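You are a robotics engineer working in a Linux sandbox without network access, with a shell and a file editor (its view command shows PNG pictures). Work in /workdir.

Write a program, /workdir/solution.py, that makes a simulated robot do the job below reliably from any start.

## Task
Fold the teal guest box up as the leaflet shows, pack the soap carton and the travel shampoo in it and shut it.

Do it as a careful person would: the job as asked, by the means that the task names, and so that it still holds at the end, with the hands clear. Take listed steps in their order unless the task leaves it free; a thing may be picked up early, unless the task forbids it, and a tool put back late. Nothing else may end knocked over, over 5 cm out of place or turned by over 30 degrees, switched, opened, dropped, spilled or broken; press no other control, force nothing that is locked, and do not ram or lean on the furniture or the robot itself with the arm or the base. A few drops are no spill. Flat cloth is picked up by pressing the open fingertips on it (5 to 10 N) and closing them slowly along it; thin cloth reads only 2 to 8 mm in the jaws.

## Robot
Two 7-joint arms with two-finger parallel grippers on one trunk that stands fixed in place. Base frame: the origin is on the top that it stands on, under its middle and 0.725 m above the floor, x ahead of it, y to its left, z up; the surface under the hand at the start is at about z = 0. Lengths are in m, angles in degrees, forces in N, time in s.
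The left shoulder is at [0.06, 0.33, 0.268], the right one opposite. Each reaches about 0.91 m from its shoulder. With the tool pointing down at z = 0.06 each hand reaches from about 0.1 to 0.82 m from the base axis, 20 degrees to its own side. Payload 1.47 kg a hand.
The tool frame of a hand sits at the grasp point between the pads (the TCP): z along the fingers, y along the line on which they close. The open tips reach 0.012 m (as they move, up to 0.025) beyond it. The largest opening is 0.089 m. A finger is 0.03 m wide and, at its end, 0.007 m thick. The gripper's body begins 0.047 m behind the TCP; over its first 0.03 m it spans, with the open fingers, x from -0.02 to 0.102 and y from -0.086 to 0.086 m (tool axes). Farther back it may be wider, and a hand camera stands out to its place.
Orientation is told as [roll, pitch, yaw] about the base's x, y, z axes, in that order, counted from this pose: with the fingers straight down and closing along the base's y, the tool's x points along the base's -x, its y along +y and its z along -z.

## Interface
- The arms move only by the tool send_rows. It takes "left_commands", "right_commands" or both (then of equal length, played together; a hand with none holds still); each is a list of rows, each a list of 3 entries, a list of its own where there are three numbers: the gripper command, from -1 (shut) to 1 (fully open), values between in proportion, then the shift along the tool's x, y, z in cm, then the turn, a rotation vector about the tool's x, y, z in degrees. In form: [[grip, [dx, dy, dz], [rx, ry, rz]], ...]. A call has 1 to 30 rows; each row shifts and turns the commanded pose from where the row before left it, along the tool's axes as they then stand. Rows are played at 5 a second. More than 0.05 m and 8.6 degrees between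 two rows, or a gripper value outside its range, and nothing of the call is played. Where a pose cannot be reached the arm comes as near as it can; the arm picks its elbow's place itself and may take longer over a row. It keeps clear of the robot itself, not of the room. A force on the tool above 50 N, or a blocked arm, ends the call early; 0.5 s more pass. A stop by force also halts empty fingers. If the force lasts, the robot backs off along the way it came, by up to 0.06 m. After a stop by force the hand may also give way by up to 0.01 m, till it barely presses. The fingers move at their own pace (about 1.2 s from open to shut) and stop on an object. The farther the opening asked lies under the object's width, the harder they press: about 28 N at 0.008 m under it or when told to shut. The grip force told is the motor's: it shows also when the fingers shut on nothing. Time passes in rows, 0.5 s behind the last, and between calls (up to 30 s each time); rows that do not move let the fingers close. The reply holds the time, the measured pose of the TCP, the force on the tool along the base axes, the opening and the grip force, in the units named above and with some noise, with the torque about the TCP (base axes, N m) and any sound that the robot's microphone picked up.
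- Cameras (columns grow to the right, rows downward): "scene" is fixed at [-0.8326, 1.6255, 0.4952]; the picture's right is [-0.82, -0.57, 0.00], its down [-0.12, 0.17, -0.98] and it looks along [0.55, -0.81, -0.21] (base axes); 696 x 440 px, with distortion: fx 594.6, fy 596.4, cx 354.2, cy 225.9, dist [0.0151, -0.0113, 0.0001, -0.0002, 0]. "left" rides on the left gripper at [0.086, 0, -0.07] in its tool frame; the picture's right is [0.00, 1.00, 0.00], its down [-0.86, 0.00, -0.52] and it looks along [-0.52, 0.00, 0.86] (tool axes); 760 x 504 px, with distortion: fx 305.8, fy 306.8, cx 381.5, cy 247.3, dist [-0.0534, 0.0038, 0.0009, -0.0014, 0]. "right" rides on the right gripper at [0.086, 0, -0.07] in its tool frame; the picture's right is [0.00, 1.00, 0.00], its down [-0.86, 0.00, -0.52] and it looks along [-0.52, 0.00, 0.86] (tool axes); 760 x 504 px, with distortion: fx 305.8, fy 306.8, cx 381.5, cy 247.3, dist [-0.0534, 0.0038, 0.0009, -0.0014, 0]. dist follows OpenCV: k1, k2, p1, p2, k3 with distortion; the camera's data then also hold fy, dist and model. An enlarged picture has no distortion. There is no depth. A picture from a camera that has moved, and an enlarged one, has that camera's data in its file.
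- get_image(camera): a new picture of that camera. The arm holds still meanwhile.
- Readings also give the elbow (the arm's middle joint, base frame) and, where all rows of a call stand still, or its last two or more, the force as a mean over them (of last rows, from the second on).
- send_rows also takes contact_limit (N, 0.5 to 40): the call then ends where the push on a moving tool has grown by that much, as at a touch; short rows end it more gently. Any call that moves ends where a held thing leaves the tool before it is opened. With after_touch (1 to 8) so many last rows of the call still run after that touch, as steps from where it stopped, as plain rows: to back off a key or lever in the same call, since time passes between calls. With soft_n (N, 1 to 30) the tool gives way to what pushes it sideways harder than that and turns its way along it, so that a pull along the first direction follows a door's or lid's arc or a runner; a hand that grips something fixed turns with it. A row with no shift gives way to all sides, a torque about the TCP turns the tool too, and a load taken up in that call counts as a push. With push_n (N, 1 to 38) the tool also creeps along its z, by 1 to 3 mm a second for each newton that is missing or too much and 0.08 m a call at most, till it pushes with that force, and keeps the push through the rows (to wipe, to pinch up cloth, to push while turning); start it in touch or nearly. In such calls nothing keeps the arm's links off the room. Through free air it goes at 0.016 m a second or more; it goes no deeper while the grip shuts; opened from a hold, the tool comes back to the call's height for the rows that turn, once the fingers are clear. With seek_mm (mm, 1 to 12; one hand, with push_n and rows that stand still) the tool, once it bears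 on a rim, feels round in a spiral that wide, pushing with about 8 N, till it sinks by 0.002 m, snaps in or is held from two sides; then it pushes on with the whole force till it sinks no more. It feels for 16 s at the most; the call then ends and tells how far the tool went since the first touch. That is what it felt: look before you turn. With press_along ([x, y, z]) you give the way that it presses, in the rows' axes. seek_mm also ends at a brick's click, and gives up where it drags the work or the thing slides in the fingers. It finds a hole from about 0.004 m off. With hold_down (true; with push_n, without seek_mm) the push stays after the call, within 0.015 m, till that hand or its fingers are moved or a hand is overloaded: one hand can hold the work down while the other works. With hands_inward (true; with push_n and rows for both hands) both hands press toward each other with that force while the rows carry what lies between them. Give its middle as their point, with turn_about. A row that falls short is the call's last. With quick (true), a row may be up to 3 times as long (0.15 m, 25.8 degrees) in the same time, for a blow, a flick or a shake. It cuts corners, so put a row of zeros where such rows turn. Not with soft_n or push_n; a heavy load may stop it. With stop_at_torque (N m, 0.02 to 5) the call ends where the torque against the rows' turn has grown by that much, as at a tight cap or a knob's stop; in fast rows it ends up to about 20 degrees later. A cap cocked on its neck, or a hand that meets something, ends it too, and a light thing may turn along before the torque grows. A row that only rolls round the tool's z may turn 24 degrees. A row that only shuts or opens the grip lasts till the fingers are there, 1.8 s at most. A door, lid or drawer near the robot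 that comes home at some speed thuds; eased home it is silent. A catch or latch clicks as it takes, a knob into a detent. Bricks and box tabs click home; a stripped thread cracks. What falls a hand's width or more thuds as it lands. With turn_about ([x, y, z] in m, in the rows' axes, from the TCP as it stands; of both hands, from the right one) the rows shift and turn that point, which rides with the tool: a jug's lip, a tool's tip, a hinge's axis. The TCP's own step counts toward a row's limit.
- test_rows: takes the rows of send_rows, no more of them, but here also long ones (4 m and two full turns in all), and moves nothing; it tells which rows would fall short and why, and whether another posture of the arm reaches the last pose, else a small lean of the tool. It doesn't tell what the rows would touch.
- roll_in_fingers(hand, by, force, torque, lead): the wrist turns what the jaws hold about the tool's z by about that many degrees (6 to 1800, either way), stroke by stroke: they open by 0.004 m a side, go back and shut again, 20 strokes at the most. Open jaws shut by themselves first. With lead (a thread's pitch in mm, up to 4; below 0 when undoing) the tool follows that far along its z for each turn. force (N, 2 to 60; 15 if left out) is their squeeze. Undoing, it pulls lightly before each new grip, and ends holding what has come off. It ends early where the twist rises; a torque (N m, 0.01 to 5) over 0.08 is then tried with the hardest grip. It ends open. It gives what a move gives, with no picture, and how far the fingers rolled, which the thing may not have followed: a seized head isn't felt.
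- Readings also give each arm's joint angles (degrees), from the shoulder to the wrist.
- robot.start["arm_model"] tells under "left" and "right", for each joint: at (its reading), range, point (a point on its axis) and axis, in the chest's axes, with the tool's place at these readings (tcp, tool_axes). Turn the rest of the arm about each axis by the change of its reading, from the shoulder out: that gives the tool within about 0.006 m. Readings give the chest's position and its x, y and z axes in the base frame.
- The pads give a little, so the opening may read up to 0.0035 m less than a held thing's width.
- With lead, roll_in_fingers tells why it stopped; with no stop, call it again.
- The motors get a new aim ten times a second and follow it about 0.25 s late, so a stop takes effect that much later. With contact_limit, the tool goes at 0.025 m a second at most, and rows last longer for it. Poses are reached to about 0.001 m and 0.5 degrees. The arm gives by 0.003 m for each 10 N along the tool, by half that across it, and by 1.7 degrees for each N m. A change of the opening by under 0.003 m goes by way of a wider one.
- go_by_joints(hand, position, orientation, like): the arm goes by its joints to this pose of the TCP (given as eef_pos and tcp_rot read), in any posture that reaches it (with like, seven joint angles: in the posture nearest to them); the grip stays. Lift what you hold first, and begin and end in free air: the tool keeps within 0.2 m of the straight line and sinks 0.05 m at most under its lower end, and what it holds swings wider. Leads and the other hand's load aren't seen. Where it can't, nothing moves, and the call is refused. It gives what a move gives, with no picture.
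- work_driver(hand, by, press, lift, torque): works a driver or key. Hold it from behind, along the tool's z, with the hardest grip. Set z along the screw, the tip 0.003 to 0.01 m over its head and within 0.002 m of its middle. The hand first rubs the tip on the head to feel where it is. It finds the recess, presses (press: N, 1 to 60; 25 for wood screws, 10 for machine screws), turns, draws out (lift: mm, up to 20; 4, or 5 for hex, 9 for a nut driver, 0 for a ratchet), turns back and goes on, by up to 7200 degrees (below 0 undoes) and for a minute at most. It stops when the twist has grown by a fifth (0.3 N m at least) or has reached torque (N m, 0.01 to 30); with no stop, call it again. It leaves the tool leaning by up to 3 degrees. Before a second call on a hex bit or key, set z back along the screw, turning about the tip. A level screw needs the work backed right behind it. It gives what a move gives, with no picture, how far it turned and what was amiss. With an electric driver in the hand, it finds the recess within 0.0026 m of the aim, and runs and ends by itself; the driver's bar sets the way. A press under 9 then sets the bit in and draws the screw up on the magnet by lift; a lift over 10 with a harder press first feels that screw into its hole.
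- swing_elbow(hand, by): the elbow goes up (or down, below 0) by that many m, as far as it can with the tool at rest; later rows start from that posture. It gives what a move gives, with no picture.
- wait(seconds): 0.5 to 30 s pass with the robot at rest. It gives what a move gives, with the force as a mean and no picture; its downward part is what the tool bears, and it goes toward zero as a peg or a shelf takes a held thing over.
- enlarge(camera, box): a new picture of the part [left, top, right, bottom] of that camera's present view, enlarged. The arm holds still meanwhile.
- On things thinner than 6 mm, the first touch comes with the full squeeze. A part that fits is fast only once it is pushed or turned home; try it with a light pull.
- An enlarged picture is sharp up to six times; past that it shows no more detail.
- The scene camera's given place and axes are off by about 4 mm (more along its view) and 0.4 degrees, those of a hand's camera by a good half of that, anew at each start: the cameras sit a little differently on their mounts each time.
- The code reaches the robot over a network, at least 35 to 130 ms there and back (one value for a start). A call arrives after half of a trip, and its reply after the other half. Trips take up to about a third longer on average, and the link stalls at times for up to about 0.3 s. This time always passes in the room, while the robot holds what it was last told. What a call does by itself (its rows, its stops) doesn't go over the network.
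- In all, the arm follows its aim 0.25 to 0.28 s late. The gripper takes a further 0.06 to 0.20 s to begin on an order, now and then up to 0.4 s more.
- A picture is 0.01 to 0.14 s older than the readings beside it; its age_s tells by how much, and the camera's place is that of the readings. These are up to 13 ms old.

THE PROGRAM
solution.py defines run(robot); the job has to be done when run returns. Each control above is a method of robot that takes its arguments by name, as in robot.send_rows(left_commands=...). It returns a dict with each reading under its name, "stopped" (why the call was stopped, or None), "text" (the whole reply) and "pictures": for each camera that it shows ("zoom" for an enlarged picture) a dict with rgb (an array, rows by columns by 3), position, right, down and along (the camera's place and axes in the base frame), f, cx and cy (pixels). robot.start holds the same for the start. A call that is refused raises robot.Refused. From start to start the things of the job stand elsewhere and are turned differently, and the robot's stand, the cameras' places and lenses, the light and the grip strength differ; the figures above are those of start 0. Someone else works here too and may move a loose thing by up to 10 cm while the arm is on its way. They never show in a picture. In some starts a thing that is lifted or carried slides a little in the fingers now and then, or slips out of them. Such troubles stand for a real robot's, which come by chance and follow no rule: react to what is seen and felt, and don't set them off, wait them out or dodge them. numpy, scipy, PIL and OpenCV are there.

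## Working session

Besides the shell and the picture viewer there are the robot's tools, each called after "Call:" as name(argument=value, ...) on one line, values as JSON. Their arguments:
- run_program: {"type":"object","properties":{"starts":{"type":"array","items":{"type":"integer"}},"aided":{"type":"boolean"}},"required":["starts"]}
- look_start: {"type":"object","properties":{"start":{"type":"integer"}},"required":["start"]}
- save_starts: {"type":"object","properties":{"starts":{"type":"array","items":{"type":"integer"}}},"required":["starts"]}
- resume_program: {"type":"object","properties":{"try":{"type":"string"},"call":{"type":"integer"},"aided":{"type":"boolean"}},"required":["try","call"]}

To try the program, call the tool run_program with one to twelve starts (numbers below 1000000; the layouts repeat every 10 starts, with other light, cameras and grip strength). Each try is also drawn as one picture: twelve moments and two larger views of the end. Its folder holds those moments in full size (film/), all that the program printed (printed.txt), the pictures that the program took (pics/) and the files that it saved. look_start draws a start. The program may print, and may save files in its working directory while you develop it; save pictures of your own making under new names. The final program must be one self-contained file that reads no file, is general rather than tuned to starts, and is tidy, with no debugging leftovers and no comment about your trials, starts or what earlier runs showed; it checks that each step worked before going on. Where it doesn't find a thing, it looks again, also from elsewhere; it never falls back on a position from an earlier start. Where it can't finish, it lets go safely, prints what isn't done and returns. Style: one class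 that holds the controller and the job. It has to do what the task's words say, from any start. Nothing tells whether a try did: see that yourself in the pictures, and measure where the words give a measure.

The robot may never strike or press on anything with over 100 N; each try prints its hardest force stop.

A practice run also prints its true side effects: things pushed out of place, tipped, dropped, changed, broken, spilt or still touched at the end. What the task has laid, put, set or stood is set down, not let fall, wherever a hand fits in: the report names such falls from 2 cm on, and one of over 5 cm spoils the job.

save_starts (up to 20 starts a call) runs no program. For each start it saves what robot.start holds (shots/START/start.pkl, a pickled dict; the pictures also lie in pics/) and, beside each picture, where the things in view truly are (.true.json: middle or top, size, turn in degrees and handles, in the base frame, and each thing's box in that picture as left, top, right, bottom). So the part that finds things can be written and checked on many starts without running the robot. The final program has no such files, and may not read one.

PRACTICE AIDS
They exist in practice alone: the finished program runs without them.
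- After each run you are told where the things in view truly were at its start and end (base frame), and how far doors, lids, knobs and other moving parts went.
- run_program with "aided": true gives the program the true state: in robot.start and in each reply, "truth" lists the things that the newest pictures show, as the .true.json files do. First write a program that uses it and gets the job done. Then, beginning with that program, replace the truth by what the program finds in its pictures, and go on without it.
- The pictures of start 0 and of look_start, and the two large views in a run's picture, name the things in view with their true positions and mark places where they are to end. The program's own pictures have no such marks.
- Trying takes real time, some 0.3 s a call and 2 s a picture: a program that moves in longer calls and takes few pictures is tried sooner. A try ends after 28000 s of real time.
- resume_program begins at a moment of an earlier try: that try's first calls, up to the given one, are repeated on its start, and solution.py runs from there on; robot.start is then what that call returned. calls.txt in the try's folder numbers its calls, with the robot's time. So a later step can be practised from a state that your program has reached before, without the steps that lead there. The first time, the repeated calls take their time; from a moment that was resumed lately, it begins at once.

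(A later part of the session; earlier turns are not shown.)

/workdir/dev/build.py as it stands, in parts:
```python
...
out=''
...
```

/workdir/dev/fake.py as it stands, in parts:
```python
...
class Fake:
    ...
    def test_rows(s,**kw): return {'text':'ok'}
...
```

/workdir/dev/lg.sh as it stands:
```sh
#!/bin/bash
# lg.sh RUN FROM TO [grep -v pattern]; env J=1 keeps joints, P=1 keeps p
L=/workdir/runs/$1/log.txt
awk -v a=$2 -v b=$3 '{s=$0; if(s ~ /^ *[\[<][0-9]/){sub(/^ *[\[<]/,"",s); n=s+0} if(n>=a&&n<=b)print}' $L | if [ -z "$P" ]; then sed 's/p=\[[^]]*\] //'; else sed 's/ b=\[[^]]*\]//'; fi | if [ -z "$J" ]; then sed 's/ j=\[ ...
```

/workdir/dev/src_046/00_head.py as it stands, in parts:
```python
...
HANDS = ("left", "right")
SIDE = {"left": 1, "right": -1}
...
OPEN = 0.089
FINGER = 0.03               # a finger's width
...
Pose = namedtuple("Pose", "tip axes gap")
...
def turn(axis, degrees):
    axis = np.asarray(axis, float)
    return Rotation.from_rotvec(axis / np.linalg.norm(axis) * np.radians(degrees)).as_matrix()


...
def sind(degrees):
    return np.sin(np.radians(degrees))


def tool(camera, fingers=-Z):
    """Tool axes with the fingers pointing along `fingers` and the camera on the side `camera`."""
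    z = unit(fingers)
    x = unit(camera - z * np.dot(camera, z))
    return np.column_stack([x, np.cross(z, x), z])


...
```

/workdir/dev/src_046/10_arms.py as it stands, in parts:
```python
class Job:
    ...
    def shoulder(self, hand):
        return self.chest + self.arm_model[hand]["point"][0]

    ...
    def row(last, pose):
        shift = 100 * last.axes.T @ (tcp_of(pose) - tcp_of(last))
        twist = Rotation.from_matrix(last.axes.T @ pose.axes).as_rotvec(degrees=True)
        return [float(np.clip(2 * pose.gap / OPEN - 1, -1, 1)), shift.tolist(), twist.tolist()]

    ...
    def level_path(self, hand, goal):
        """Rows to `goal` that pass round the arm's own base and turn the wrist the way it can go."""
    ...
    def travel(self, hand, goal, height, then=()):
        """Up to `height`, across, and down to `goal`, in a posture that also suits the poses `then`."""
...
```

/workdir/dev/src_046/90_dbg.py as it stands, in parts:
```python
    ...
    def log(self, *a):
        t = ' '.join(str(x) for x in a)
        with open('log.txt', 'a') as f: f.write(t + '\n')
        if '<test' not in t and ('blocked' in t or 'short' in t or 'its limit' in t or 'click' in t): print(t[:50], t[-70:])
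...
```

```bash
cd /workdir; n=$(grep -n "DONE set up" runs/046_start401/log.txt | cut -d: -f2 | tr -dc 0-9); echo $n; P=1 J=1 W=300 dev/lg.sh 046_start401 $n $((n+45)) | grep -v "^ *(" | sed 's/yaw=.*//' | head -70; grep -h "<pick" runs/046_start401/log.txt | grep -v "^\[" | head -20
```

```text
321
 <321> lock_walls: box=[0.295,0.027,0.001] 
 <321> DONE set up and lock the walls
 <test left [0.195 0.517 0.091] left hand would fall short: row 1 (row 1: the arm would meet the robot's body; short by 0.173 m and 73.0 degrees; another posture of the arm reaches the last pose)
 <test left [0.195 0.517 0.011] left hand would fall short: row 1 (row 1: the arm would meet the robot's body; short by 0.236 m and 97.0 degrees; another posture of the arm reaches the last pose)
 <way soap ('left',1,0) 0.007
 <pick soap left 1 0
324 travel<pick<pack_one l p=[0.295 0.115 0.102] e=[0. 0.8 -0.8]/0 F=[-0.1,-0.4,-0.2] w=77.7 j=[12 -22 31 156 16 45 120] 
 <route left [0.001]
325 by_joints<travel<pick l p=[0.194 0.517 0.1] e=[-0.4 0.2 -0.1]/0 F=[0.5,-0.1,0.8] w=77.7 j=[-74 -46 24 171 21 54 -164] 
326 travel<pick<pack_one l p=[0.195 0.518 0.091] e=[-0.1 0.5 0.1]/0 F=[-0.3,-0.2,0.5] w=77.7 j=[-74 -44 24 172 21 51 -164] 
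 <327> check_item<pick: box=[0.295,0.027,0.001] 
 <item soap [0.196 0.517 264.67] 0.052 merit 12349 area 12492
 <item soap [0.194 0.51 286.524] 0.024 merit 6935 area 9912
 <item soap [0.196 0.517 264.666] 0.052 merit 12347 area 12519
328 pick<pack_one l p=[0.195 0.517 0.056] e=[-0.5 0.3 0.4]/0 F=[0.5,-0.6,0.3] w=77.7 j=[-73 -35 26 174 23 40 -164] 
329 pick<pack_one l p=[0.197 0.516 0.024] e=[0.7 -1.1 12.5]/0 F=[-1.0,-0.7,2.2] w=78.5 j=[-74 -25 29 176 25 29 -165] row 9 (left hand): touch
 <329> MISHAP a finger came down on the soap
330 rise<hands_off l p=[0.195 0.517 0.219] e=[-1.1 1.6 -0.6]/0 F=[-1.0,0.4,0.0] w=78.2 j=[-72 -53 14 156 11 77 -161] 
331 by_joints<true_up<rise l p=[0.197 0.516 0.219] e=[0.1 0.2 -0.4]/0 F=[0.6,0.9,-0.7] w=78.2 j=[-67 -52 10 156 8 76 -158] 
332 rise<hands_off r p=[0.294 -0.063 0.221] e=[-0.9 -0.6 1.3]/0 F=[0.2,0.2,0.7] w=59.4 j=[-16 -41 52 135 33 76 110] 
333 by_joints<true_up<rise r p=[0.295 -0.062 0.219] e=[0. 0.6 -0.]/0 F=[0.4,0.1,0.0] w=59.4 j=[-16 -41 53 135 33 76 110] 
334 travel<survey r p=[0.295 -0.061 0.218] e=[-0.4 1. -1.1]/0 F=[0.4,0.0,0.8] w=88.7 j=[-16 -41 54 136 33 74 110] 
 <route right [0.001]
335 by_joints<travel<survey r p=[0.301 -0.16 0.24] e=[0.5 0.1 0.]/0 F=[-0.2,-0.5,-0.4] w=88.7 j=[-6 -44 32 144 23 76 13] 
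336 travel<survey l p=[0.196 0.516 0.219] e=[-0.1 0.2 -0.1]/0 F=[0.3,-0.3,0.5] w=88.8 j=[-67 -52 10 156 8 76 -158] 
 <route left [0.001]
337 by_joints<travel<survey l p=[0.3 0.16 0.24] e=[-0.1 0. -0.3]/0 F=[-0.1,-0.1,0.1] w=88.8 j=[34 -36 1 145 1 71 34] 
 <338> survey: box=[0.295,0.027,0.001] 
 <339> survey: box=[0.295,0.027,0.001] 
 <route right [0.001]
340 by_joints<travel<survey r p=[0.29 -0.14 0.24] e=[0. 0.2 0.]/0 F=[0.3,0.0,0.1] w=88.7 j=[-3 -44 34 143 23 76 107] 
341 travel<survey r p=[0.29 -0.139 0.221] e=[-0.2 0.8 1.6]/0 F=[1.1,0.1,-0.2] w=88.7 j=[-3 -43 35 146 24 73 107] 
342 travel<survey l p=[0.29 0.141 0.218] e=[0.4 1.4 -1.5]/0 F=[0.1,0.1,0.7] w=88.8 j=[14 -38 22 147 14 69 116] 
 <343> survey: box=[0.295,0.027,0.001] 
 <344> survey: box=[0.295,0.027,0.001] 
 <find_box [np.float64(0.86),np.float64(0.86)]
 <item soap [0.144 0.531 85.534] 0.052 merit 3789 area 3883
 <item soap [0.157 0.51 71.849] 0.024 merit 2826 area 4413
 <item soap [0.144 0.531 265.803] 0.052 merit 3789 area 3883
 <test left [0.144 0.531 0.091] left hand would fall short: row 1 (row 1: the arm would meet the robot's body; short by 0.259 m and 104.0 degrees; another posture of the arm reaches the last pose)
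 <test left [0.144 0.531 0.011] left hand would fall short: row 1 (row 1: the arm would meet the robot's body; short by 0.264 m and 100.0 degrees; another posture of the arm reaches the last pose)
 <way soap ('left',1,0) 0.005
 <pick soap left 1 0
347 by_joints<true_up<rise l p=[0.29 0.139 0.219] e=[0. -0.6 -0.2]/0 F=[-0.8,0.9,0.6] w=88.8 j=[14 -37 22 147 14 69 117] 
348 travel<pick<pack_one l p=[0.29 0.14 0.219] e=[0.4 0.3 -0.5]/0 F=[0.7,0.4,-0.7] w=77.8 j=[14 -38 21 146 14 70 116] 
 <route left [0.001]
349 by_joints<travel<pick l p=[0.144 0.531 0.1] e=[-0. 0.2 0.3]/0 F=[0.3,-0.1,-0.5] w=77.8 j=[-102 -56 40 172 37 63 170] 
350 travel<pick<pack_one l p=[0.144 0.531 0.092] e=[0.6 -0.4 0.5]/0 F=[0.8,-0.7,-0.5] w=77.8 j=[-103 -56 43 172 40 62 169] 
 <351> check_item<pick: box=[0.295,0.027,0.001] 
 <item soap [0.145 0.531 265.159] 0.052 merit 12204 area 12389
 <item soap [0.143 0.525 285.56] 0.024 merit 6895 area 9762
 <item soap [0.145 0.531 265.242] 0.052 merit 12204 area 12389
352 pick<pack_one l p=[0.145 0.531 0.066] e=[0.1 0.7 10.3]/0 F=[0.0,-1.4,1.1] w=77.8 j=[-97 -47 40 175 37 51 173] left hand out of reach,approached as far as the arm can: row 3 (row 3: the arm would meet the robot's body; short by 0.01 m and 0.0 degrees)
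353 pick<pack_one l p=[0.145 0.531 0.066] e=[0.2 0.7 55.2]/0 F=[-0.2,-0.7,0.2] w=77.8 j=[-96 -47 40 175 37 51 173] left hand out of reach,approached as far as the arm can: row 1 (row 1: the arm would meet the robot's body; short by 0.005 m and 0.0 degrees)
354 set_gap<pick<pack_one l p=[0.146 0.531 0.066] e=[0.8 0.5 55.2]/0 F=[-0.2,-0.6,0.3] w=41.9 j=[-99 -50 42 174 39 54 171] 
355 set_gap<pick<pack_one l p=[0.145 0.531 0.067] e=[0.2 0. 55.9]/0 F=[-0.3,0.7,-0.3] w=78.1 j=[-97 -48 40 175 38 51 173] 
 <355> MISHAP the fingers did not take the soap squarely
356 rise<hands_off l p=[0.144 0.529 0.224] e=[-0.9 -1.1 2.6]/0 F=[0.7,-0.9,-0.7] w=78.1 CROWD3=0.043 j=[-116 -68 32 154 30 90 163] 
357 by_joints<true_up<rise l p=[0.145 0.53 0.222] e=[-0. -0.3 0.4]/0 F=[-0.1,0.4,-0.1] w=78.1 CROWD3=0.036 j=[-114 -67 32 155 29 89 165] 
 <route right [0.001]
358 by_joints<travel<survey r p=[0.301 -0.16 0.241] e=[0.5 0.3 0.6]/0 F=[0.7,0.1,-0.4] w=88.7 j=[-6 -44 32 144 23 76 13] 
359 travel<survey l p=[0.146 0.531 0.221] e=[0.3 0.4 -0.2]/0 F=[0.3,0.6,0.5] w=88.9 CROWD3=0.042 j=[-115 -68 33 155 30 89 163] 
 <route left [0.001]
360 by_joints<travel<survey l p=[0.3 0.16 0.24] e=[-0.1 0.1 0.3]/0 F=[-0.1,-0.1,0.5] w=88.9 j=[34 -36 1 145 1 71 34] 
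 <361> survey: box=[0.295,0.027,0.001] 
 <362> survey: box=[0.295,0.027,0.001] 
 <route right [0.001]
363 by_joints<travel<survey r p=[0.29 -0.14 0.24] e=[0.2 0.3 -0.5]/0 F=[0.2,-0.2,0.1] w=88.7 j=[-3 -44 34 143 23 76 107] 
364 travel<survey r p=[0.289 -0.139 0.223] e=[-0.8 0.7 1.7]/0 F=[0.6,-0.6,0.6] w=88.7 j=[-3 -43 35 146 24 74 107] 
365 travel<survey l p=[0.289 0.139 0.221] e=[-1. -0.9 -0.8]/0 F=[0.9,0.3,-0.4] w=88.9 j=[14 -38 22 147 14 70 117] 
   <pick soap left 1 0
   <28> check_item<pick: box=[0.199, 0.208, 0.001] yaw=73.0 tilt=0
   <pick soap left 1 0
   <327> check_item<pick: box=[0.295, 0.027, 0.001] yaw=89.0 tilt=0 BW=87 FW=86 LBE=90 LFE=90 LIW=91 LOW=90 LWT=89 L=-38 RIW=91 RWT=88
   <pick soap left 1 0
   <351> check_item<pick: box=[0.295, 0.027, 0.001] yaw=89.0 tilt=0 BW=87 FW=86 LBE=90 LFE=90 LIW=91 LOW=90 LWT=89 L=-38 RWT=88
   <pick soap left 1 0
   <374> check_item<pick: box=[0.295, 0.027, 0.001] yaw=89.0 tilt=0 BW=87 FW=86 LBE=90 LFE=90 LIW=91 LOW=90 LWT=89 L=-38 RWT=88
   <pick soap left 1 0
   <396> check_item<pick: box=[0.295, 0.027, 0.001] yaw=89.0 tilt=0 BW=87 FW=86 LBE=90 LFE=90 LIW=91 LOW=90 LWT=89 L=-38 RWT=88
   <pick soap left 1 0
   <418> check_item<pick: box=[0.295, 0.027, 0.001] yaw=89.0 tilt=0 BW=87 FW=86 LBE=90 LFE=90 LIW=91 LOW=90 LWT=89 L=-38 RWT=88
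   <pick soap left 1 0
   <440> check_item<pick: box=[0.295, 0.027, 0.001] yaw=89.0 tilt=0 BW=87 FW=86 LBE=90 LFE=90 LIW=91 LOW=90 LWT=89 L=-38 RWT=88
   <pick soap left 1 0
   <463> check_item<pick: box=[0.295, 0.027, 0.001] yaw=89.0 tilt=0 BW=87 FW=86 LBE=90 LFE=90 LIW=91 LOW=90 LWT=89 L=-38 RWT=88
```

```bash
cd /workdir; for l in 0 1 2 3 5 6 7 8 9; do echo "== layout $l"; for r in $(ls runs | grep "^04[1-6]_start[0-9]*$l$"); do echo -n "$r: "; grep -h "^ *<pick\|MISHAP" runs/$r/log.txt | sed 's/ *<pick //; s/ *<[0-9]*> MISHAP/ !/' | cut -c1-40 | tr '\n' ';' | cut -c1-330; echo; done; done
```

```text
== layout 0
041_start100: shampoo right 1 0;soap left 1 0;shampoo right 1 0;

043_start200: shampoo right 1 0;soap left 1 0;shampoo right 1 0;

044_start300: shampoo right 1 -15; ! the tabs of a side wall did not click; ! the box does not look as it should; ! the fingers missed the card; ! the fingers missed the card; ! the fingers missed the card;

046_start400: shampoo right 1 -15; ! the shampoo has slipped from the fing;shampoo right 1 0;soap left 1 0;shampoo right 1 0;

== layout 1
041_start101: 
043_start201: soap left 1 0;soap left 1 0;shampoo left 1 0;

043_start211: soap left 1 0;soap left 1 0;shampoo left 1 0; ! the box does not look as it should;

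044_start301: soap left 1 0;soap left 1 0;shampoo left 1 0; ! a finger came down on the shampoo;shampoo left 1 0;

046_start401: soap left 1 0; ! the soap has slipped from the fingers;soap left 1 0; ! a finger came down on the soap;soap left 1 0; ! the fingers did not take the soap squ;soap left 1 0; ! the fingers did not take the soap squ;soap left 1 0; ! the fingers did not take the soap squ;soap left 1 0; ! the fingers did not take the soap squ;soap le

== layout 2
041_start102: soap right 1 -15;soap right 1 0;shampoo left 1 30;shampoo left 1 0;

043_start202: soap right 1 -15; ! the box does not look as it should;soap right 1 0;shampoo left 1 30;shampoo left 1 0;

044_start302: soap right 1 -15;soap right 1 0;shampoo left 1 30; ! a finger came down on the shampoo;shampoo left 1 15;shampoo left 1 0;

== layout 3
041_start103: soap right 1 -15; ! the right arm did not get where it wa;soap right -1 -15; ! the tabs of a side wall did not click; ! the right arm did not get where it wa; ! the right arm did not get where it wa; ! the left arm finds no way; ! the fingers missed the card;

043_start203: soap right 1 15; ! a finger came down on the soap;soap left 1 30; ! the left arm did not get where it was;soap left 1 15;soap left 1 0; ! the soap has slipped from the fingers;soap left 1 0;shampoo right 1 0; ! the box does not look as it should;

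044_start303: soap right 1 -15; ! the right arm did not get where it wa;soap right -1 -15; ! the box does not look as it should; ! the box does not look as it should; ! the fingers missed the card; ! the fingers missed the card; ! the fingers missed the card;

046_start403: soap right 1 -15; ! the right arm did not get where it wa;soap right -1 -15;soap right 1 0; ! a finger came down on the soap;soap right 1 0;shampoo right 1 0;

== layout 5
041_start105: shampoo right 1 -15; ! the right arm did not get where it wa;shampoo right -1 -15; ! the shampoo has slipped from the fing;shampoo right -1 -15;soap right 1 0; ! the left arm did not get where it was;soap right 1 0;shampoo right 1 0;

043_start205: shampoo right 1 -15; ! the right arm did not get where it wa;shampoo right -1 -15; ! the box does not look as it should; ! the fingers caught on the rim;soap right 1 0;shampoo right 1 0;

044_start305: shampoo right 1 -15; ! the right arm did not get where it wa;shampoo right -1 -15; ! the box does not look as it should; ! the box does not look as it should; ! the fingers missed the card; ! the fingers missed the card; ! the fingers missed the card;

046_start405: shampoo right 1 -15; ! the right arm did not get where it wa;shampoo right -1 -15;soap right 1 0;shampoo right 1 0;

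046_start415: shampoo right 1 -15; ! the right arm did not get where it wa;shampoo right -1 -15;soap right 1 0; ! the fingers did not take the soap squ;soap right 1 0;shampoo right 1 0;

046_start425: shampoo right 1 -15; ! the right arm did not get where it wa;shampoo right -1 -15;soap right 1 0;shampoo right 1 0;

== layout 6
041_start106: soap left 1 42;soap left 1 0;shampoo right 1 -15;shampoo right 1 0;

043_start206: soap left 1 -30;soap left 1 0;shampoo right 1 -15;shampoo right 1 0; ! the box does not look as it should;

044_start306: soap left 1 30;soap left 1 0;shampoo right 1 -15; ! a finger came down on the shampoo;shampoo right 1 -30;shampoo right 1 0;

== layout 7
041_start107: soap right 1 30;soap right 1 0;shampoo left 1 -15; ! the shampoo has slipped from the fing;shampoo left 1 -15;shampoo left 1 0;

041_start117: soap right 1 30; ! the tabs of a side wall did not click; ! the fingers missed the card; ! the left arm did not get where it was; ! the left arm did not get where it was; ! the left arm did not get where it was;

041_start127: soap right 1 30;soap right 1 0;shampoo left 1 -15;shampoo left 1 0;

043_start207: soap right 1 30;soap right 1 0;shampoo left 1 -15;shampoo left 1 0;

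044_start307: soap right 1 30; ! the box does not look as it should; ! the box does not look as it should; ! the fingers missed the card; ! the fingers missed the card; ! the fingers missed the card;

046_start407: soap right 1 -30;soap right 1 0;soap right 1 0;shampoo left 1 -15;shampoo left 1 0;

046_start417: soap right 1 30; ! the soap has slipped from the fingers;soap right 1 30; ! the soap has slipped from the fingers;soap right 1 0;shampoo left 1 -15;shampoo left 1 0;

046_start427: soap right 1 -30;soap right 1 0;soap right 1 0;shampoo left 1 -15;shampoo left 1 0;

046_start437: soap right 1 30;soap right 1 0;shampoo left 1 -15;shampoo left 1 0;

== layout 8
041_start108: soap left 1 -15; ! the left arm did not get where it was;soap left 1 0; ! the box does not look as it should; ! the fingers missed the card; ! the fingers missed the card; ! the fingers missed the card; ! the fingers missed the card;

043_start208: soap left 1 15; ! the soap has slipped from the fingers;soap left 1 0; ! the left arm finds no way;soap left 1 0;shampoo right 1 30;shampoo right 1 0;

044_start308: soap left 1 -15; ! the box does not look as it should; ! the box is not where it was; ! the fingers missed the card; ! the fingers missed the card; ! the fingers missed the card;

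046_start408: soap left 1 15;soap left 1 0;shampoo right 1 30;shampoo right 1 0;

== layout 9
041_start109: soap left 1 0; ! the box is not where it was; ! the left arm did not get where it was; ! the left arm did not get where it was; ! the left arm did not get where it was;

043_start209: soap left -1 0; ! the left arm finds no way; ! the box does not look as it should; ! the fingers caught on the rim; ! the box does not look as it should; ! the box does not look as it should; ! the box does not look as it should;

043_start219: soap left 1 0; ! the left arm finds no way; ! the box does not look as it should; ! the right arm finds no way; ! the right arm finds no way; ! the right arm finds no way; ! the right arm finds no way;

044_start309: soap left 1 0;soap left 1 0;shampoo left 1 0;

044_start319: soap left 1 0;soap left 1 0;shampoo left 1 0;

044_start329: soap left 1 0;soap left 1 0;shampoo left 1 0;
```

```bash
cd /workdir; for r in $(ls runs | grep "^0\(39\|4[0-6]\)_start"); do python3 - $r <<'EOF'
import re,sys,numpy as np
r=sys.argv[1]
try: L=open(f'runs/{r}/log.txt').read().splitlines()
except: sys.exit()
last={}; ev=[]; picking=None; pend=None
i=0
while i<len(L):
    l=L[i]
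    m=re.match(r' *<item (\w+) \[ *(\S+) +(\S+) +(\S+) *\] (\S+) merit',l)
    if m:
        n=m[1]; j=i
        while j+1<len(L) and re.match(r' *<item '+n,L[j+1]): j+=1
        m=re.match(r' *<item (\w+) \[ *(\S+) +(\S+) +(\S+) *\]',L[i]); p=np.array([float(m[2]),float(m[3])]); y=float(m[4])
        if n in last and last[n] is not None and np.linalg.norm(p-last[n][0])>0.012: ev.append(f"{n} {last[n][0]} {last[n][1]:.0f}->{p} {y:.0f} d={np.linalg.norm(p-last[n][0]):.3f} ({pend})")
        last[n]=(p,y); i=j
    if 'MISHAP' in l: pend=l.split('MISHAP')[1][:28]
    if '<pick ' in l and not l.startswith('['): 
        if re.match(r' *<pick',l): picking=l.split()[1]; pend=None
    if 'touch_down<put_aside' in l or 'touch_down<put_in_box' in l: last[picking]=None
    i+=1
if ev: print(r,' | '.join(ev))
EOF
done
```

```text
041_start102 shampoo [0.289 0.324] 88->[0.291 0.411] 269 d=0.087 (None)
041_start104 soap [0.209 0.438] 54->[0.168 0.473] 241 d=0.054 ( a finger came down on the s)
041_start105 shampoo [ 0.289 -0.344] 90->[ 0.295 -0.257] 267 d=0.087 (None)
041_start106 shampoo [ 0.066 -0.526] 127->[ 0.015 -0.457] 306 d=0.086 (None) | shampoo [ 0.291 -0.342] 90->[ 0.3   -0.258] 257 d=0.084 (None)
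041_start108 soap [0.233 0.241] 172->[0.304 0.322] 300 d=0.108 ( the left arm did not get wh)
043_start201 shampoo [0.103 0.669] 113->[0.064 0.747] 300 d=0.087 (None)
043_start203 soap [0.097 0.173] 280->[0.127 0.182] 298 d=0.031 ( a finger came down on the s) | soap [0.126 0.183] 298->[0.224 0.223] 21 d=0.106 ( the left arm did not get wh)
043_start204 shampoo [ 0.289 -0.362] 269->[ 0.286 -0.449] 87 d=0.087 (None)
043_start205 shampoo [ 0.289 -0.343] 90->[ 0.284 -0.256] 276 d=0.087 (None)
043_start206 shampoo [ 0.064 -0.526] 127->[ 0.014 -0.456] 305 d=0.086 (None) | shampoo [ 0.288 -0.346] 90->[ 0.284 -0.26 ] 276 d=0.086 (None)
043_start208 soap [0.235 0.242] -8->[0.247 0.246] -1 d=0.013 ( the soap has slipped from t)
043_start209 shampoo [-0.003  0.599] 144->[0.008 0.61 ] 128 d=0.016 (None)
043_start211 shampoo [0.104 0.669] 113->[0.07 0.75] 290 d=0.088 (None)
044_start301 shampoo [0.103 0.669] 114->[0.067 0.748] 296 d=0.087 (None) | shampoo [0.067 0.748] 296->[0.062 0.721] 107 d=0.027 ( a finger came down on the s) | shampoo [0.056 0.718] 111->[0.03  0.803] 284 d=0.089 (None)
044_start302 shampoo [0.162 0.456] -5->[0.219 0.402] -4 d=0.079 ( a finger came down on the s) | shampoo [0.29  0.344] 90->[0.289 0.431] 270 d=0.087 (None)
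044_start304 shampoo [ 0.083 -0.206] 169->[ 0.029 -0.24 ] 79 d=0.064 (None) | shampoo [ 0.029 -0.24 ] 79->[ 0.142 -0.245] 169 d=0.113 ( the right arm finds no way)
044_start306 shampoo [ 0.062 -0.526] 125->[ 0.056 -0.459] 291 d=0.067 ( a finger came down on the s)
044_start309 shampoo [0.008 0.612] 127->[-0.043  0.681] 305 d=0.086 (None)
044_start319 shampoo [-0.008  0.69 ] 71->[0.007 0.611] 128 d=0.080 (None)
044_start329 shampoo [0.007 0.611] 128->[-0.043  0.68 ] 303 d=0.085 (None)
046_start400 shampoo [ 0.193 -0.11 ] 179->[ 0.276 -0.255] 123 d=0.167 ( the shampoo has slipped fro)
046_start401 soap [ 0.159 -0.071] 341->[0.195 0.517] 266 d=0.589 ( the soap has slipped from t) | soap [0.196 0.517] 265->[0.144 0.531] 86 d=0.054 ( a finger came down on the s)
046_start403 soap [ 0.277 -0.406] 90->[ 0.33  -0.447] 90 d=0.067 ( a finger came down on the s)
046_start405 shampoo [ 0.289 -0.344] 90->[ 0.292 -0.257] 270 d=0.087 (None)
046_start415 soap [ 0.199 -0.558] 99->[ 0.105 -0.548] 88 d=0.095 ( the fingers did not take th) | shampoo [ 0.29  -0.345] 89->[ 0.292 -0.259] 267 d=0.086 (None)
046_start417 soap [ 0.207 -0.255] 101->[ 0.199 -0.23 ] 280 d=0.026 ( the soap has slipped from t) | soap [ 0.203 -0.235] 99->[ 0.278 -0.34 ] 90 d=0.129 ( the soap has slipped from t) | shampoo [0.241 0.411] 155->[0.164 0.448] 336 d=0.085 (None) | shampoo [0.288 0.345] 270->[0.286 0.259] 88 d=0.086 (None)
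046_start425 shampoo [ 0.289 -0.344] 90->[ 0.287 -0.258] 272 d=0.086 (None)
046_start427 shampoo [0.242 0.41 ] 154->[0.165 0.449] 333 d=0.086 (None) | shampoo [0.289 0.345] 270->[0.287 0.259] 89 d=0.086 (None)
```

```bash
cd /workdir; cat dev/fake.py | head -150; cat dev/src/30_look.py
```

```text
"""Kinematic stand-in: runs solution.py on predictions only; reports crowding, hand clearance."""
import pickle,sys,types,os,json,glob,time,numpy as np
from scipy.spatial.transform import Rotation as Rot
def truth(start):
    seen={}
    for f in glob.glob(f'/workdir/shots/{start}/pics/*.true.json'):
        d=json.load(open(f))
        for t in d.get('things',d): seen[t['name']]=t
    seen.setdefault('travel shampoo',dict(centre=[0.084,-0.207,0.011],yaw=169.))
    return seen
# hand outline boxes in tool frame from the shut tip: (x0,x1,y,z0,z1)
def hand_points(pose,m):
    g=pose.gap/2; t=m.tcp_of(pose); P=[]
    for x0,x1,y,z0,z1 in ((-15,15,1000*g+12,-17,20),(-15,15,52+760*g,-52,-37),(-21,21,50,-90,-52),(-37,37,45,-150,-90),(75,110,25,-102,-62),(-58,-35,22,-122,-75),(-43,43,43,-290,-150)):
        for x in np.linspace(x0,x1,4):
            for yy in np.linspace(-y,y,6):
                for z in np.linspace(z0,z1,3 if z1-z0<70 else 7):
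                    k=min(1,y/np.hypot(x,yy)) if z1<=-90 and x0==-x1 else 1; P.append((x*k,yy*k,z))
    return t+np.array(P)/1000@pose.axes.T
class Fake:
    Refused=type('Refused',(Exception,),{})
    def __init__(s,start,m):
        s.start=pickle.load(open(f'/workdir/shots/{start}/start.pkl','rb')); s.m=m; s.t=0; s.k=None; s.notes={}
        s.k=m.Job(s); s.q={h:s.k.joints(h) for h in m.HANDS}; s.p={h:s.k.measured(h) for h in m.HANDS}; s.w={h:s.p[h].gap for h in m.HANDS}
    def where(s):
        f=sys._getframe(); n=[]
        while f:
            if f.f_code.co_filename=='solution.py' and f.f_code.co_name not in('play','move','g','run','once','repeat','<lambda>','<listcomp>','crease_till_it_stays','crease_once','step','by_joints','confirm'): n.append(f.f_code.co_name)
            f=f.f_back
        return '<'.join(n[:3])
    def note(s,k,v):
        k=(s.where(),k); s.notes[k]=max(s.notes.get(k,-9),v)
    def check(s,h):
        c=s.k.crowding(h,s.q[h])
        if c.max()>0.008: s.note(f'{h[0]} crowd{c.argmax()}',c.max())
        e=np.linalg.norm(s.k.chain(h,s.q[h])[0]-s.m.tcp_of(s.p[h]))
        if e>0.004: s.note(f'{h[0]} miss',e)
        if np.linalg.norm(s.p['left'].tip-s.p['right'].tip)<0.3:
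            from scipy.spatial import cKDTree
            d=cKDTree(hand_points(s.p['left'],s.m)).query(hand_points(s.p['right'],s.m))[0].min()
            if d<0.016: s.note('hands -dist',-d)
    def reply(s,stopped=None):
        r=dict(s.start); r['stopped']=stopped; r['text']='heard: click, click' if s.where().startswith('press_rim<press_home') else ''; r['clock']=s.t
        for h in s.m.HANDS:
            r[h+'_eef_pos']=s.m.tcp_of(s.p[h]); r[h+'_tcp_rot']=Rot.from_matrix(s.p[h].axes@s.m.tool(-s.m.X).T).as_euler('xyz',degrees=True)
            w=s.p[h].gap; r[h+'_gripper_width']=0.002 if w<0.001 else w+0.008 if abs(w-0.042)<1e-6 or abs(w-0.032)<1e-6 else w
            r[h+'_joint angles']=s.q[h]; r[h+'_ft_force']=np.zeros(3)
        if s.where().startswith(('hold_down','press_on')):
            for h in s.m.HANDS: r[h+'_ft_force']=np.array([0,0,16.])
        if 'press_against' in s.where():
            f=sys._getframe()
            while f.f_code.co_name!='press_against': f=f.f_back
            if f.f_locals['gone']>0.006: r[f.f_locals['hand']+'_ft_force']=-7*f.f_locals['direction']
        return r
    def send_rows(s,**kw):
        n=max(len(kw.get(h+'_commands',[])) for h in s.m.HANDS); assert 1<=n<=30
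        for i in range(n):
            for h in s.m.HANDS:
                if h+'_commands' in kw:
                    g,d,r=kw[h+'_commands'][i]; assert np.linalg.norm(d)<=5 and np.linalg.norm(r)<=8.6,(d,r,s.where())
                    p=s.p[h]; tcp=s.m.tcp_of(p)+p.axes@np.array(d)/100; ax=p.axes@Rot.from_rotvec(r,degrees=True).as_matrix(); gap=(g+1)/2*s.m.OPEN
                    s.p[h]=s.m.Pose(tcp+ax[:,2]*s.m.finger_length(gap),ax,gap); s.q[h]=s.k.solve(h,s.q[h],s.p[h],3); s.check(h)
        s.t+=0.2*n+0.65; return s.reply()
    def swing_elbow(s,hand,by):
        s.q[hand]=s.k.best_posture(hand,[s.p[hand],s.m.lifted(s.p[hand],0.1)])[1]; s.t+=2; return s.reply()
    def test_rows(s,**kw): return {'text':'ok'}
    def go_by_joints(s,hand,position,orientation,like):
        ax=Rot.from_euler('xyz',orientation,degrees=True).as_matrix()@s.m.tool(-s.m.X); gap=s.p[hand].gap; z0=s.p[hand].tip[2]
        goal=s.m.Pose(np.array(position)+ax[:,2]*s.m.finger_length(gap),ax,gap); q1=s.k.solve(hand,np.array(like),goal,6); q0=s.q[hand]
        for a in np.linspace(0,1,8)[1:]:
            s.q[hand]=q0+a*(q1-q0); t,f,_,_=s.k.chain(hand,s.q[hand]); s.p[hand]=s.m.Pose(t+f[:,2]*s.m.finger_length(gap),f,gap); s.check(hand)
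            dip=min(z0,goal.tip[2])-s.p[hand].tip[2]
            if dip>0.012: s.note(hand[0]+' dip',dip)
        s.p[hand]=goal; s.t+=1+np.abs(q1-q0).max()/50; return s.reply()
def go(start):
    m=types.ModuleType('sol'); exec(compile(open('/workdir/solution.py').read(),'solution.py','exec'),m.__dict__); m.FAKE=True
    T=truth(start); J=m.Job; J.peek=lambda *a:None; J.view=lambda s,h:h; J.slid_in_fingers=lambda *a:0.0
    bad=[int(x) for x in os.environ.get('BAD','').split()]; count=[0]
    def look(s,v):
        count[0]+=1; s.log('   look',count[0],r.where())
        if count[0] in bad: return False
        s.last_seen=dict(s.folds); return True
    def find_box(s,v):
        if s.centre is None: s.set_frame(T['teal guest box']['centre'],T['teal guest box']['yaw'])
        return True
    def find_item(s,v,k,share=1):
        t=T[dict(soap='soap carton',shampoo='travel shampoo')[k]]
        if k not in s.items: s.items[k]=m.Item(np.array(t['centre']),t['yaw'],m.ITEMS[k])
        return True
    J.look,J.find_box,J.find_item=look,find_box,find_item; J.cover=lambda *a:0
    os.makedirs(f'/tmp/fake{start}',exist_ok=True); os.chdir(f'/tmp/fake{start}'); open('log.txt','w')
    r=Fake(start,m); j=m.Job(r); r.k.room=j.room; j.note=lambda *a:None; j.truth={}; t0=time.process_time()
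    out=[]; log=j.log
    def mylog(*a):
        if 'DONE' in str(a[0]): out.append(f'{r.t:.0f}')
        log(*a)
    j.log=mylog
    if os.environ.get('LID'):
        j.survey(); j.unsure=False; j.set_frame((0.29,j.work_y),90); j.folds.update({k:90. for k in j.folds if k!='floor'}); j.folds.update({'front':84.,'back':84.,'lid':-39.,'tuck':0.,('wing',1):0.,('wing',-1):0.}); j.prepare_lid(); j.close_box()
    else: j.do()
    print(f'== {start} t=',' '.join(out),'calls',j.robot.n,'looks',count[0],f'cpu {time.process_time()-t0:.0f}')
    print('  ',' '.join(l.strip() for l in open('log.txt') if '<carry' in l[:12] or '<pick' in l[:12]), 'drags',sum('touch_down<drag' in l for l in open('log.txt')))
    for (w,k),v in r.notes.items():
        if abs(v)>float(os.environ.get('TH',0.012)) or 'hands' in k: print('    ',w,k,f'{v:.3f}')
if __name__=='__main__':
    for a in sys.argv[1:]: go(int(a))
    # ------------------------------------------------------------------ looking

    def look(self, view):
        """Brings the box's place and folds up to date. False if the view speaks against what is expected."""
        expected, in_view = (self.centre, self.axes, self.folds), self.match_edges(view, 4)[3].sum()
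        found, looked_for = self.follow_box([view])
        if looked_for < 18:
            self.centre, self.axes, self.folds = expected
            found, looked_for = self.fit_nearby([view])
        self.dbg_look(found, looked_for, in_view)  #dbg
        if found < max(18, GOOD_FIT * looked_for):
            self.centre, self.axes, self.folds = expected
            return in_view < 30
        self.last_seen = dict(self.folds)
        return True

    def confirm(self, hand):
        if not self.look(self.view(hand)):
            raise Failed("the box does not look as it should")

    def check_box(self, hand):
        """Looks at the box just before touching it, and gives the step up if it has been moved."""
        before = [self.at(u, v) for u in (-150, 150) for v in (-100, 100)]
        self.confirm(hand)
        after = [self.at(u, v) for u in (-150, 150) for v in (-100, 100)]
        if np.linalg.norm(np.subtract(after, before), axis=1).max() > 0.015:
            raise Failed("the box is not where it was")

    def check_item(self, hand, name):
        before = self.items[name]
        if not self.find_item([self.view(hand)], name):
            raise Failed(f"the {name} is not to be seen where it was")
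        now = self.items[name]
        turned = wrap(now.yaw - before.yaw) if name == "shampoo" else wrap(2 * (now.yaw - before.yaw)) / 2
        self.items[name] = now._replace(yaw=before.yaw + turned)
        if np.linalg.norm(now.centre - before.centre) > 0.025 or abs(turned) > 15 or now.size != before.size:
            raise Failed(f"the {name} is not where it was")

    def clear_height(self):
        """A height at which fingertips pass over all of the box."""
        return max(0.1, self.corners()[:, 2].max() + 0.035)

    def overview(self, hand):
        pose = Pose(np.array([0.31, self.centre[1], 0.25]), tool(X), OPEN)
        self.make_room(hand, pose.tip)
        self.travel(hand, pose, 0.25)
        self.confirm(hand)

    def survey(self):
        """Looks from one place after another till all that is lost is found."""
        views, clear = [], self.clear_height()
        for x, y, z, outward, share in VIEWPOINTS:
            hands = sorted((hand for hand in HANDS if self.room[hand] > y + 0.1),
                           key=lambda hand: SIDE[hand] * self.aim[hand].tip[1])
            for hand in hands:
                pose = Pose(np.array([x, SIDE[hand] * y, max(z, clear)]), tool(turn(Z, SIDE[hand] * outward) @ X), OPEN)
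                self.travel(hand, pose, max(self.aim[hand].tip[2], clear))
            views += [self.view(hand) for hand in hands]
            if hands and len(views) > 2:
                self.lost = {name for name in sorted(self.lost)
                             if not (self.find_box(views) if name == "box" else self.find_item(views, name, share))}
                self.dbg_state('survey')  #dbg
                if not self.lost:
                    return
        raise GiveUp(f"the {min(self.lost)} is nowhere to be seen")
```

```bash
cd /workdir; cat dev/build.py; cat dev/src/90_dbg.py; cat > dev/p_reach.py <<'EOF'
import pickle, traceback
PEEK = set()
def run(robot):
    j = Job(robot); out = []
    try:
        for hand in HANDS:
            j.travel(hand, Pose(np.array([0.36, SIDE[hand] * 0.33, 0.25]), tool(X), OPEN), 0.25)
        def test(hand, target, out_dir, wrist, lean, gap, tag):
            along = turn(Z, wrist) @ out_dir
            z = 0.011 if lean == 0 else 0.003 + FINGER / 2 * abs(sind(lean))
            axes = turn(np.cross(Z, along), lean) @ tool(along)
            a = Pose(np.r_[target[:2] + 0.3 * out_dir[:2], z], axes, gap)
            b = Pose(np.r_[target[:2] + 0.04 * out_dir[:2], z], axes, gap)
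            up = Pose(a.tip + Z * 0.15, tool(along), gap)
            way = j.level_path(hand, up); way = way[4::5] + way[-1:]
            poses = [j.aim[hand]] + way[-26:] + [a, b]
            text = robot.test_rows(**{hand + "_commands": [j.row(p, q) for p, q in zip(poses, poses[1:])]})["text"]
            out.append(dict(tag=tag, hand=hand, wrist=wrist, lean=lean, gap=gap, rows=len(poses) - 1, a=tuple(a), b=tuple(b), text=text))
        for tag, hand, target, bearing, gap, leans in (
                ('own0', 'left', j.shoulder('left'), 0, 0.078, (0, 15, -15, 30, -30, 42, -42, 52, -52, 62, -62)),
                ('own60', 'left', j.shoulder('left'), 65, 0.078, (0, 30, -30, 52, -52)),
                ('r60', 'right', j.shoulder('right'), 70, 0.068, (0, 30, -30, 52, -52, 62, -62)),
                ('other', 'right', j.shoulder('left'), -60, 0.068, (0, 30, -30, 52, -52)),
                ('pole', 'left', np.zeros(3), 0, 0.078, (0, 30, -30))):
            for lean in leans:
                for wrist in range(-160, 161, 20):
                    try: test(hand, np.array(target), turn(Z, bearing) @ X, wrist, lean, gap, tag)
                    except robot.Refused as e: j.log('refused', tag, lean, wrist, e)
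            pickle.dump(out, open('reach.pkl', 'wb'))
    except Exception as e:
        print(traceback.format_exc())
    print(len(out))
EOF
python3 dev/build.py dev/p_reach.py
```

```text
#!/usr/bin/env python3
"""build.py main.py : dev build;  build.py --final : final build"""
import sys,glob,os
os.chdir('/workdir')
final=sys.argv[1]=='--final'
out=''
for f in sorted(glob.glob('dev/src/[0-8]*.py')): out+=open(f).read()
if final:
    out=''.join(l for l in out.splitlines(True) if not l.rstrip().endswith('#dbg'))
    out=out.rstrip('\n')+'\n\n\ndef run(robot):\n    Job(robot).do()\n'
else:
    out+=open('dev/src/90_dbg.py').read()+'\nFAKE = False\n'+open(sys.argv[1]).read()
open('solution.py','w').write(out); compile(out,'solution.py','exec'); print(len(out.splitlines()),'lines')
    # ---- dev only
    def dbg_init(self):
        import time, pickle
        np.set_printoptions(precision=4, suppress=True, linewidth=200)
        self.t0 = time.time(); self.shots = []; self.truth = {}; self.verbose = True
        self.scene = self.robot.start.get('pictures', {}).get('scene'); self.press = ''; self.fresh = set()
        job = self
        class Count:
            def __init__(s, r): s.r = r; s.start = r.start; s.Refused = r.Refused; s.n = 0
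            def __getattr__(s, k):
                f = getattr(s.r, k)
                def g(**kw):
                    s.n += 1; r = f(**kw); job.note(r)
                    if k == 'get_image' and not FAKE: job.save_look(r, kw['camera'])
                    return r
                return g
        self.robot = Count(self.robot); self.note(self.robot.start)
    def note(self, r):
        for t in r.get('truth', []): self.truth[t['name'].replace('teal guest box ', '')] = t
        if 'clock' not in r: return
        for l in r.get('text', '').split('\n'):
            if l.startswith('hardest press') and l != self.press: self.press = l; print('!!!!', l)
    def dbg_row(self, paths, options):
        import time, sys
        f = sys._getframe(1); names = []
        while f and len(names) < 3:
            if f.f_code.co_name not in ('play', 'move', '<lambda>', 'run'): names.append(f.f_code.co_name)
            f = f.f_back
            if f and f.f_code.co_name == 'run': break
        for h in paths:
            m = self.measured(h, self.aim[h].gap); e = 1000 * (m.tip - self.aim[h].tip)
            ea = np.degrees(np.linalg.norm(Rotation.from_matrix(m.axes.T @ self.aim[h].axes).as_rotvec()))
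            loc = '' if self.centre is None else np.round(1000 * self.axes.T @ (m.tip - self.centre), 1)
            c = self.crowding(h, self.joints(h))
            o = OTHER[h]; fo = self.force(o); fo = f" O={fo.round().astype(int)}" if len(paths) == 1 and np.linalg.norm(fo) > 2.5 else ''
            self.log(f"[{self.robot.n} {self.reply['clock']:.0f}s] {'<'.join(names)} {h[0]} p={m.tip.round(3)} b={loc} e={e.round(1)}/{ea:.0f} F={self.reply[h+'_ft_force']} w={1000*self.width(h):.1f}" + fo
                  + (f" CROWD{c.argmax()}={c.max():.3f}" if c.max() > 0.004 and c.argmax() < 9 else '') + f" j={self.joints(h).round().astype(int)}" , (self.reply['stopped'] or '').replace('the force on the tool changed by as much as was asked', 'touch').split(';')[0].split('(the read')[0][11:90],
                  *[l for l in self.reply['text'].split('\n') if any(w in l for w in ('sound', 'short', 'heard', 'click'))])
    def log(self, *a):
        t = ' '.join(str(x) for x in a)
        with open('log.txt', 'a') as f: f.write(t + '\n')
        if '<test' not in t and ('blocked' in t or 'short' in t or 'its limit' in t or 'click' in t): print(t[:50], t[-70:])
    def true_state(self):
        K = self.truth; t = K['teal guest box']
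        names = {'front wall': 'front', 'back wall': 'back', 'lid': 'lid', 'tuck flap': 'tuck'}
        for w, s in (('left', -1), ('right', 1)):
            for a, b in (('front ear',) * 2, ('back ear',) * 2, ('outer wall', 'outer'), ('wall top', 'rim'), ('inner wall', 'inner'), ('lid wing', 'wing')): names[w + ' ' + a] = (b, s)
        return t, {k: K[n]['now'] for n, k in names.items() if n in self.fresh and n in K}
    def dbg_state(self, tag):
        nm = lambda k: k[:2].upper() if isinstance(k, str) else ''.join(w[0] for w in k[0].split()) + '+-'[k[1] < 0]
        if self.centre is None: return self.log(f'   ({self.robot.n}) {tag} no box')
        if 'teal guest box' not in self.truth:
            return self.log(f'   ({self.robot.n}) {tag} at {self.place().round(3)}', ' '.join(f'{nm(k)}={v:.0f}' for k, v in self.folds.items() if abs(v) > 3), self.lost or '')
        t, F = self.true_state(); e = 1000 * self.axes.T @ (self.centre - t['centre'])
        its = [f"{k}:{(1000 * (v.centre - self.truth[n]['centre']))[:2].round().astype(int)}" for k, n in (('soap', 'soap carton'), ('shampoo', 'travel shampoo')) for v in [self.items.get(k)] if v and n in self.fresh and n in self.truth and tag == 'survey']
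        self.log(f"   ({self.robot.n}) {tag} err {e[0]:.1f} {e[1]:.1f} {wrap(self.place()[2] - t['yaw']):.1f}", ' '.join(f'{nm(k)}{self.folds[k] - v:+.0f}' for k, v in F.items() if abs(self.folds[k] - v) > 4.5), *its, self.lost or '')
    def dbg_look(self, found, n, in_view):
        self.dbg_state(f"{'ok' if found >= max(18, GOOD_FIT * n) else 'REJ'} {found}/{n}({in_view})")
    def peek(self, tag, cam):
        if PEEK and tag in PEEK: self.listen(self.robot.get_image(camera=cam))
    def save_look(self, r, cam):
        import pickle, os, sys
        f = sys._getframe(2); tag = f.f_locals['tag'] if f.f_code.co_name == 'peek' else ''
        while not tag or tag.endswith('<'):
            f = f.f_back; n = f.f_code.co_name
            if n in ('confirm', '<listcomp>'): continue
            tag += n + '<' * (n in ('check_box', 'check_item', 'overview'))
        c = dict(r['pictures'][cam]); rgb = c.pop('rgb'); self.fresh = {t['name'].replace('teal guest box ', '') for t in r.get('truth', [])}
        os.makedirs('looks', exist_ok=True)
        cv2.imwrite(f'looks/{self.robot.n:03d}.png', rgb[..., ::-1], [cv2.IMWRITE_PNG_COMPRESSION, 1])
        pickle.dump(dict(tag=tag, hand=cam, cam=c, truth=r.get('truth'), known=dict(self.truth), centre=self.centre, axes=self.axes, folds=dict(self.folds), last_seen=dict(self.last_seen), mounts=dict(self.mounts),
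                         locked=list(self.locked), items={k: tuple(v) for k, v in self.items.items()}, poses={h: tuple(self.measured(h)) for h in HANDS}, joints={h: self.joints(h) for h in HANDS}), open(f'looks/{self.robot.n:03d}.pkl', 'wb'))
        self.angles(r, tag)
    def angles(self, r, tag=''):
        o = []
        for t in sorted(r.get('truth', []), key=lambda t: t['name']):
            n = t['name'].split()
            if 'now' in t and abs(t['now']) > 1.5: o.append(''.join(w[0] for w in n[3:]).upper() + ('g' if n[-1] == 'wing' else '') + f"={t['now']:.0f}")
            if t['name'] == 'teal guest box': o.insert(0, f"box={t['centre']} yaw={t['yaw']} tilt={t['tilt']}")
        self.log(f'   <{self.robot.n}> {tag}:', ' '.join(o))
2022 lines
```

Call:
run_program(starts=[4], aided=true)

```text
start 4: the program ran to its end; ended at 83 s after 531 calls; force stops 0; side effects: none; picture: runs/047_start4/film.png
truly, at the start (base frame, m): teal guest box middle [0.18, 0.03, 0.001], turned 27.0 degrees; soap carton middle [0.208, 0.438, 0.012], turned -126.0 degrees; teal guest box inside top [0.178, 0.033, 0.002], turned 27.0 degrees; teal guest box right front ear middle [0.32, 0.004, 0.001], turned to -0.0 degrees (shut 90.0, open 0.0); teal guest box right inner wall middle [0.342, 0.111, 0.001], turned to 0.0 degrees (shut 90.0, open 0.0); teal guest box right wall top middle [0.315, 0.098, 0.001], turned to 0.0 degrees (shut 90.0, open 0.0); teal guest box right outer wall middle [0.287, 0.084, 0.001], turned to -0.0 degrees (shut 90.0, open 0.0); teal guest box front wall middle [0.219, -0.048, 0.001], turned to 0.0 degrees (shut 90.0, open 0.0); teal guest box right back ear middle [0.243, 0.158, 0.001], turned to 0.0 degrees (shut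 90.0, open 0.0); leaflet middle [0.454, 0.299, 0.133], turned -80.0 degrees; teal guest box left front ear middle [0.116, -0.098, 0.001], turned to -0.0 degrees (shut 90.0, open 0.0); teal guest box back wall middle [0.14, 0.108, 0.001], turned to -0.0 degrees (shut 90.0, open 0.0)
truly, at the end (base frame, m): teal guest box middle [0.18, 0.03, 0.001], turned 27.0 degrees; soap carton middle [0.208, 0.438, 0.012], turned -126.0 degrees; teal guest box inside top [0.178, 0.033, 0.002], turned 27.0 degrees; travel shampoo middle [0.084, -0.207, 0.011], turned 169.0 degrees; leaflet middle [0.454, 0.299, 0.133], turned -80.0 degrees; teal guest box right lid wing middle [0.194, 0.234, 0.001], turned to 0.0 degrees (shut 90.0, open 0.0); teal guest box right back ear middle [0.243, 0.158, 0.001], turned to 0.0 degrees (shut 90.0, open 0.0); teal guest box right inner wall middle [0.342, 0.111, 0.001], turned to 0.0 degrees (shut 90.0, open 0.0); teal guest box right wall top middle [0.315, 0.098, 0.001], turned to 0.0 degrees (shut 90.0, open 0.0); teal guest box right outer wall middle [0.287, 0.084, 0.001], turned to -0.0 degrees (shut 90.0, open 0.0); teal guest box lid middle [0.102, 0.185, 0.001], turned to -0.0 degrees (shut 90.0, open 0.0); teal guest box tuck flap middle [0.064, 0.259, 0.001], turned to -0.0 degrees (shut 90.0, open 0.0); teal guest box back wall middle [0.14, 0.108, 0.001], turned to -0.0 degrees (shut 90.0, open 0.0); teal guest box front wall middle [0.219, -0.048, 0.001], turned to 0.0 degrees (shut 90.0, open 0.0); teal guest box right front ear middle [0.32, 0.004, 0.001], turned to -0.0 degrees (shut 90.0, open 0.0); teal guest box left front ear middle [0.116, -0.098, 0.001], turned to -0.0 degrees (shut 90.0, open 0.0)
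truly, parts that move: teal guest box right front ear turns from 90 (shut) to 0 (open) degrees: -0 at the start, -0 to -0 on the way, -0 at the end; teal guest box right inner wall turns from 90 (shut) to 0 (open) degrees: 0 at the start, 0 to 0 on the way, 0 at the end; teal guest box right wall top turns from 90 (shut) to 0 (open) degrees: 0 at the start, 0 to 0 on the way, 0 at the end; teal guest box right outer wall turns from 90 (shut) to 0 (open) degrees: -0 at the start, -0 to -0 on the way, -0 at the end; teal guest box front wall turns from 90 (shut) to 0 (open) degrees: 0 at the start, 0 to 0 on the way, 0 at the end; teal guest box right back ear turns from 90 (shut) to 0 (open) degrees: 0 at the start, 0 to 0 on the way, 0 at the end; teal guest box left front ear turns from 90 (shut) to 0 (open) degrees: -0 at the start, -0 to -0 on the way, -0 at the end; teal guest box back wall turns from 90 (shut) to 0 (open) degrees: -0 at the start, -0 to -0 on the way, -0 at the end
527
```

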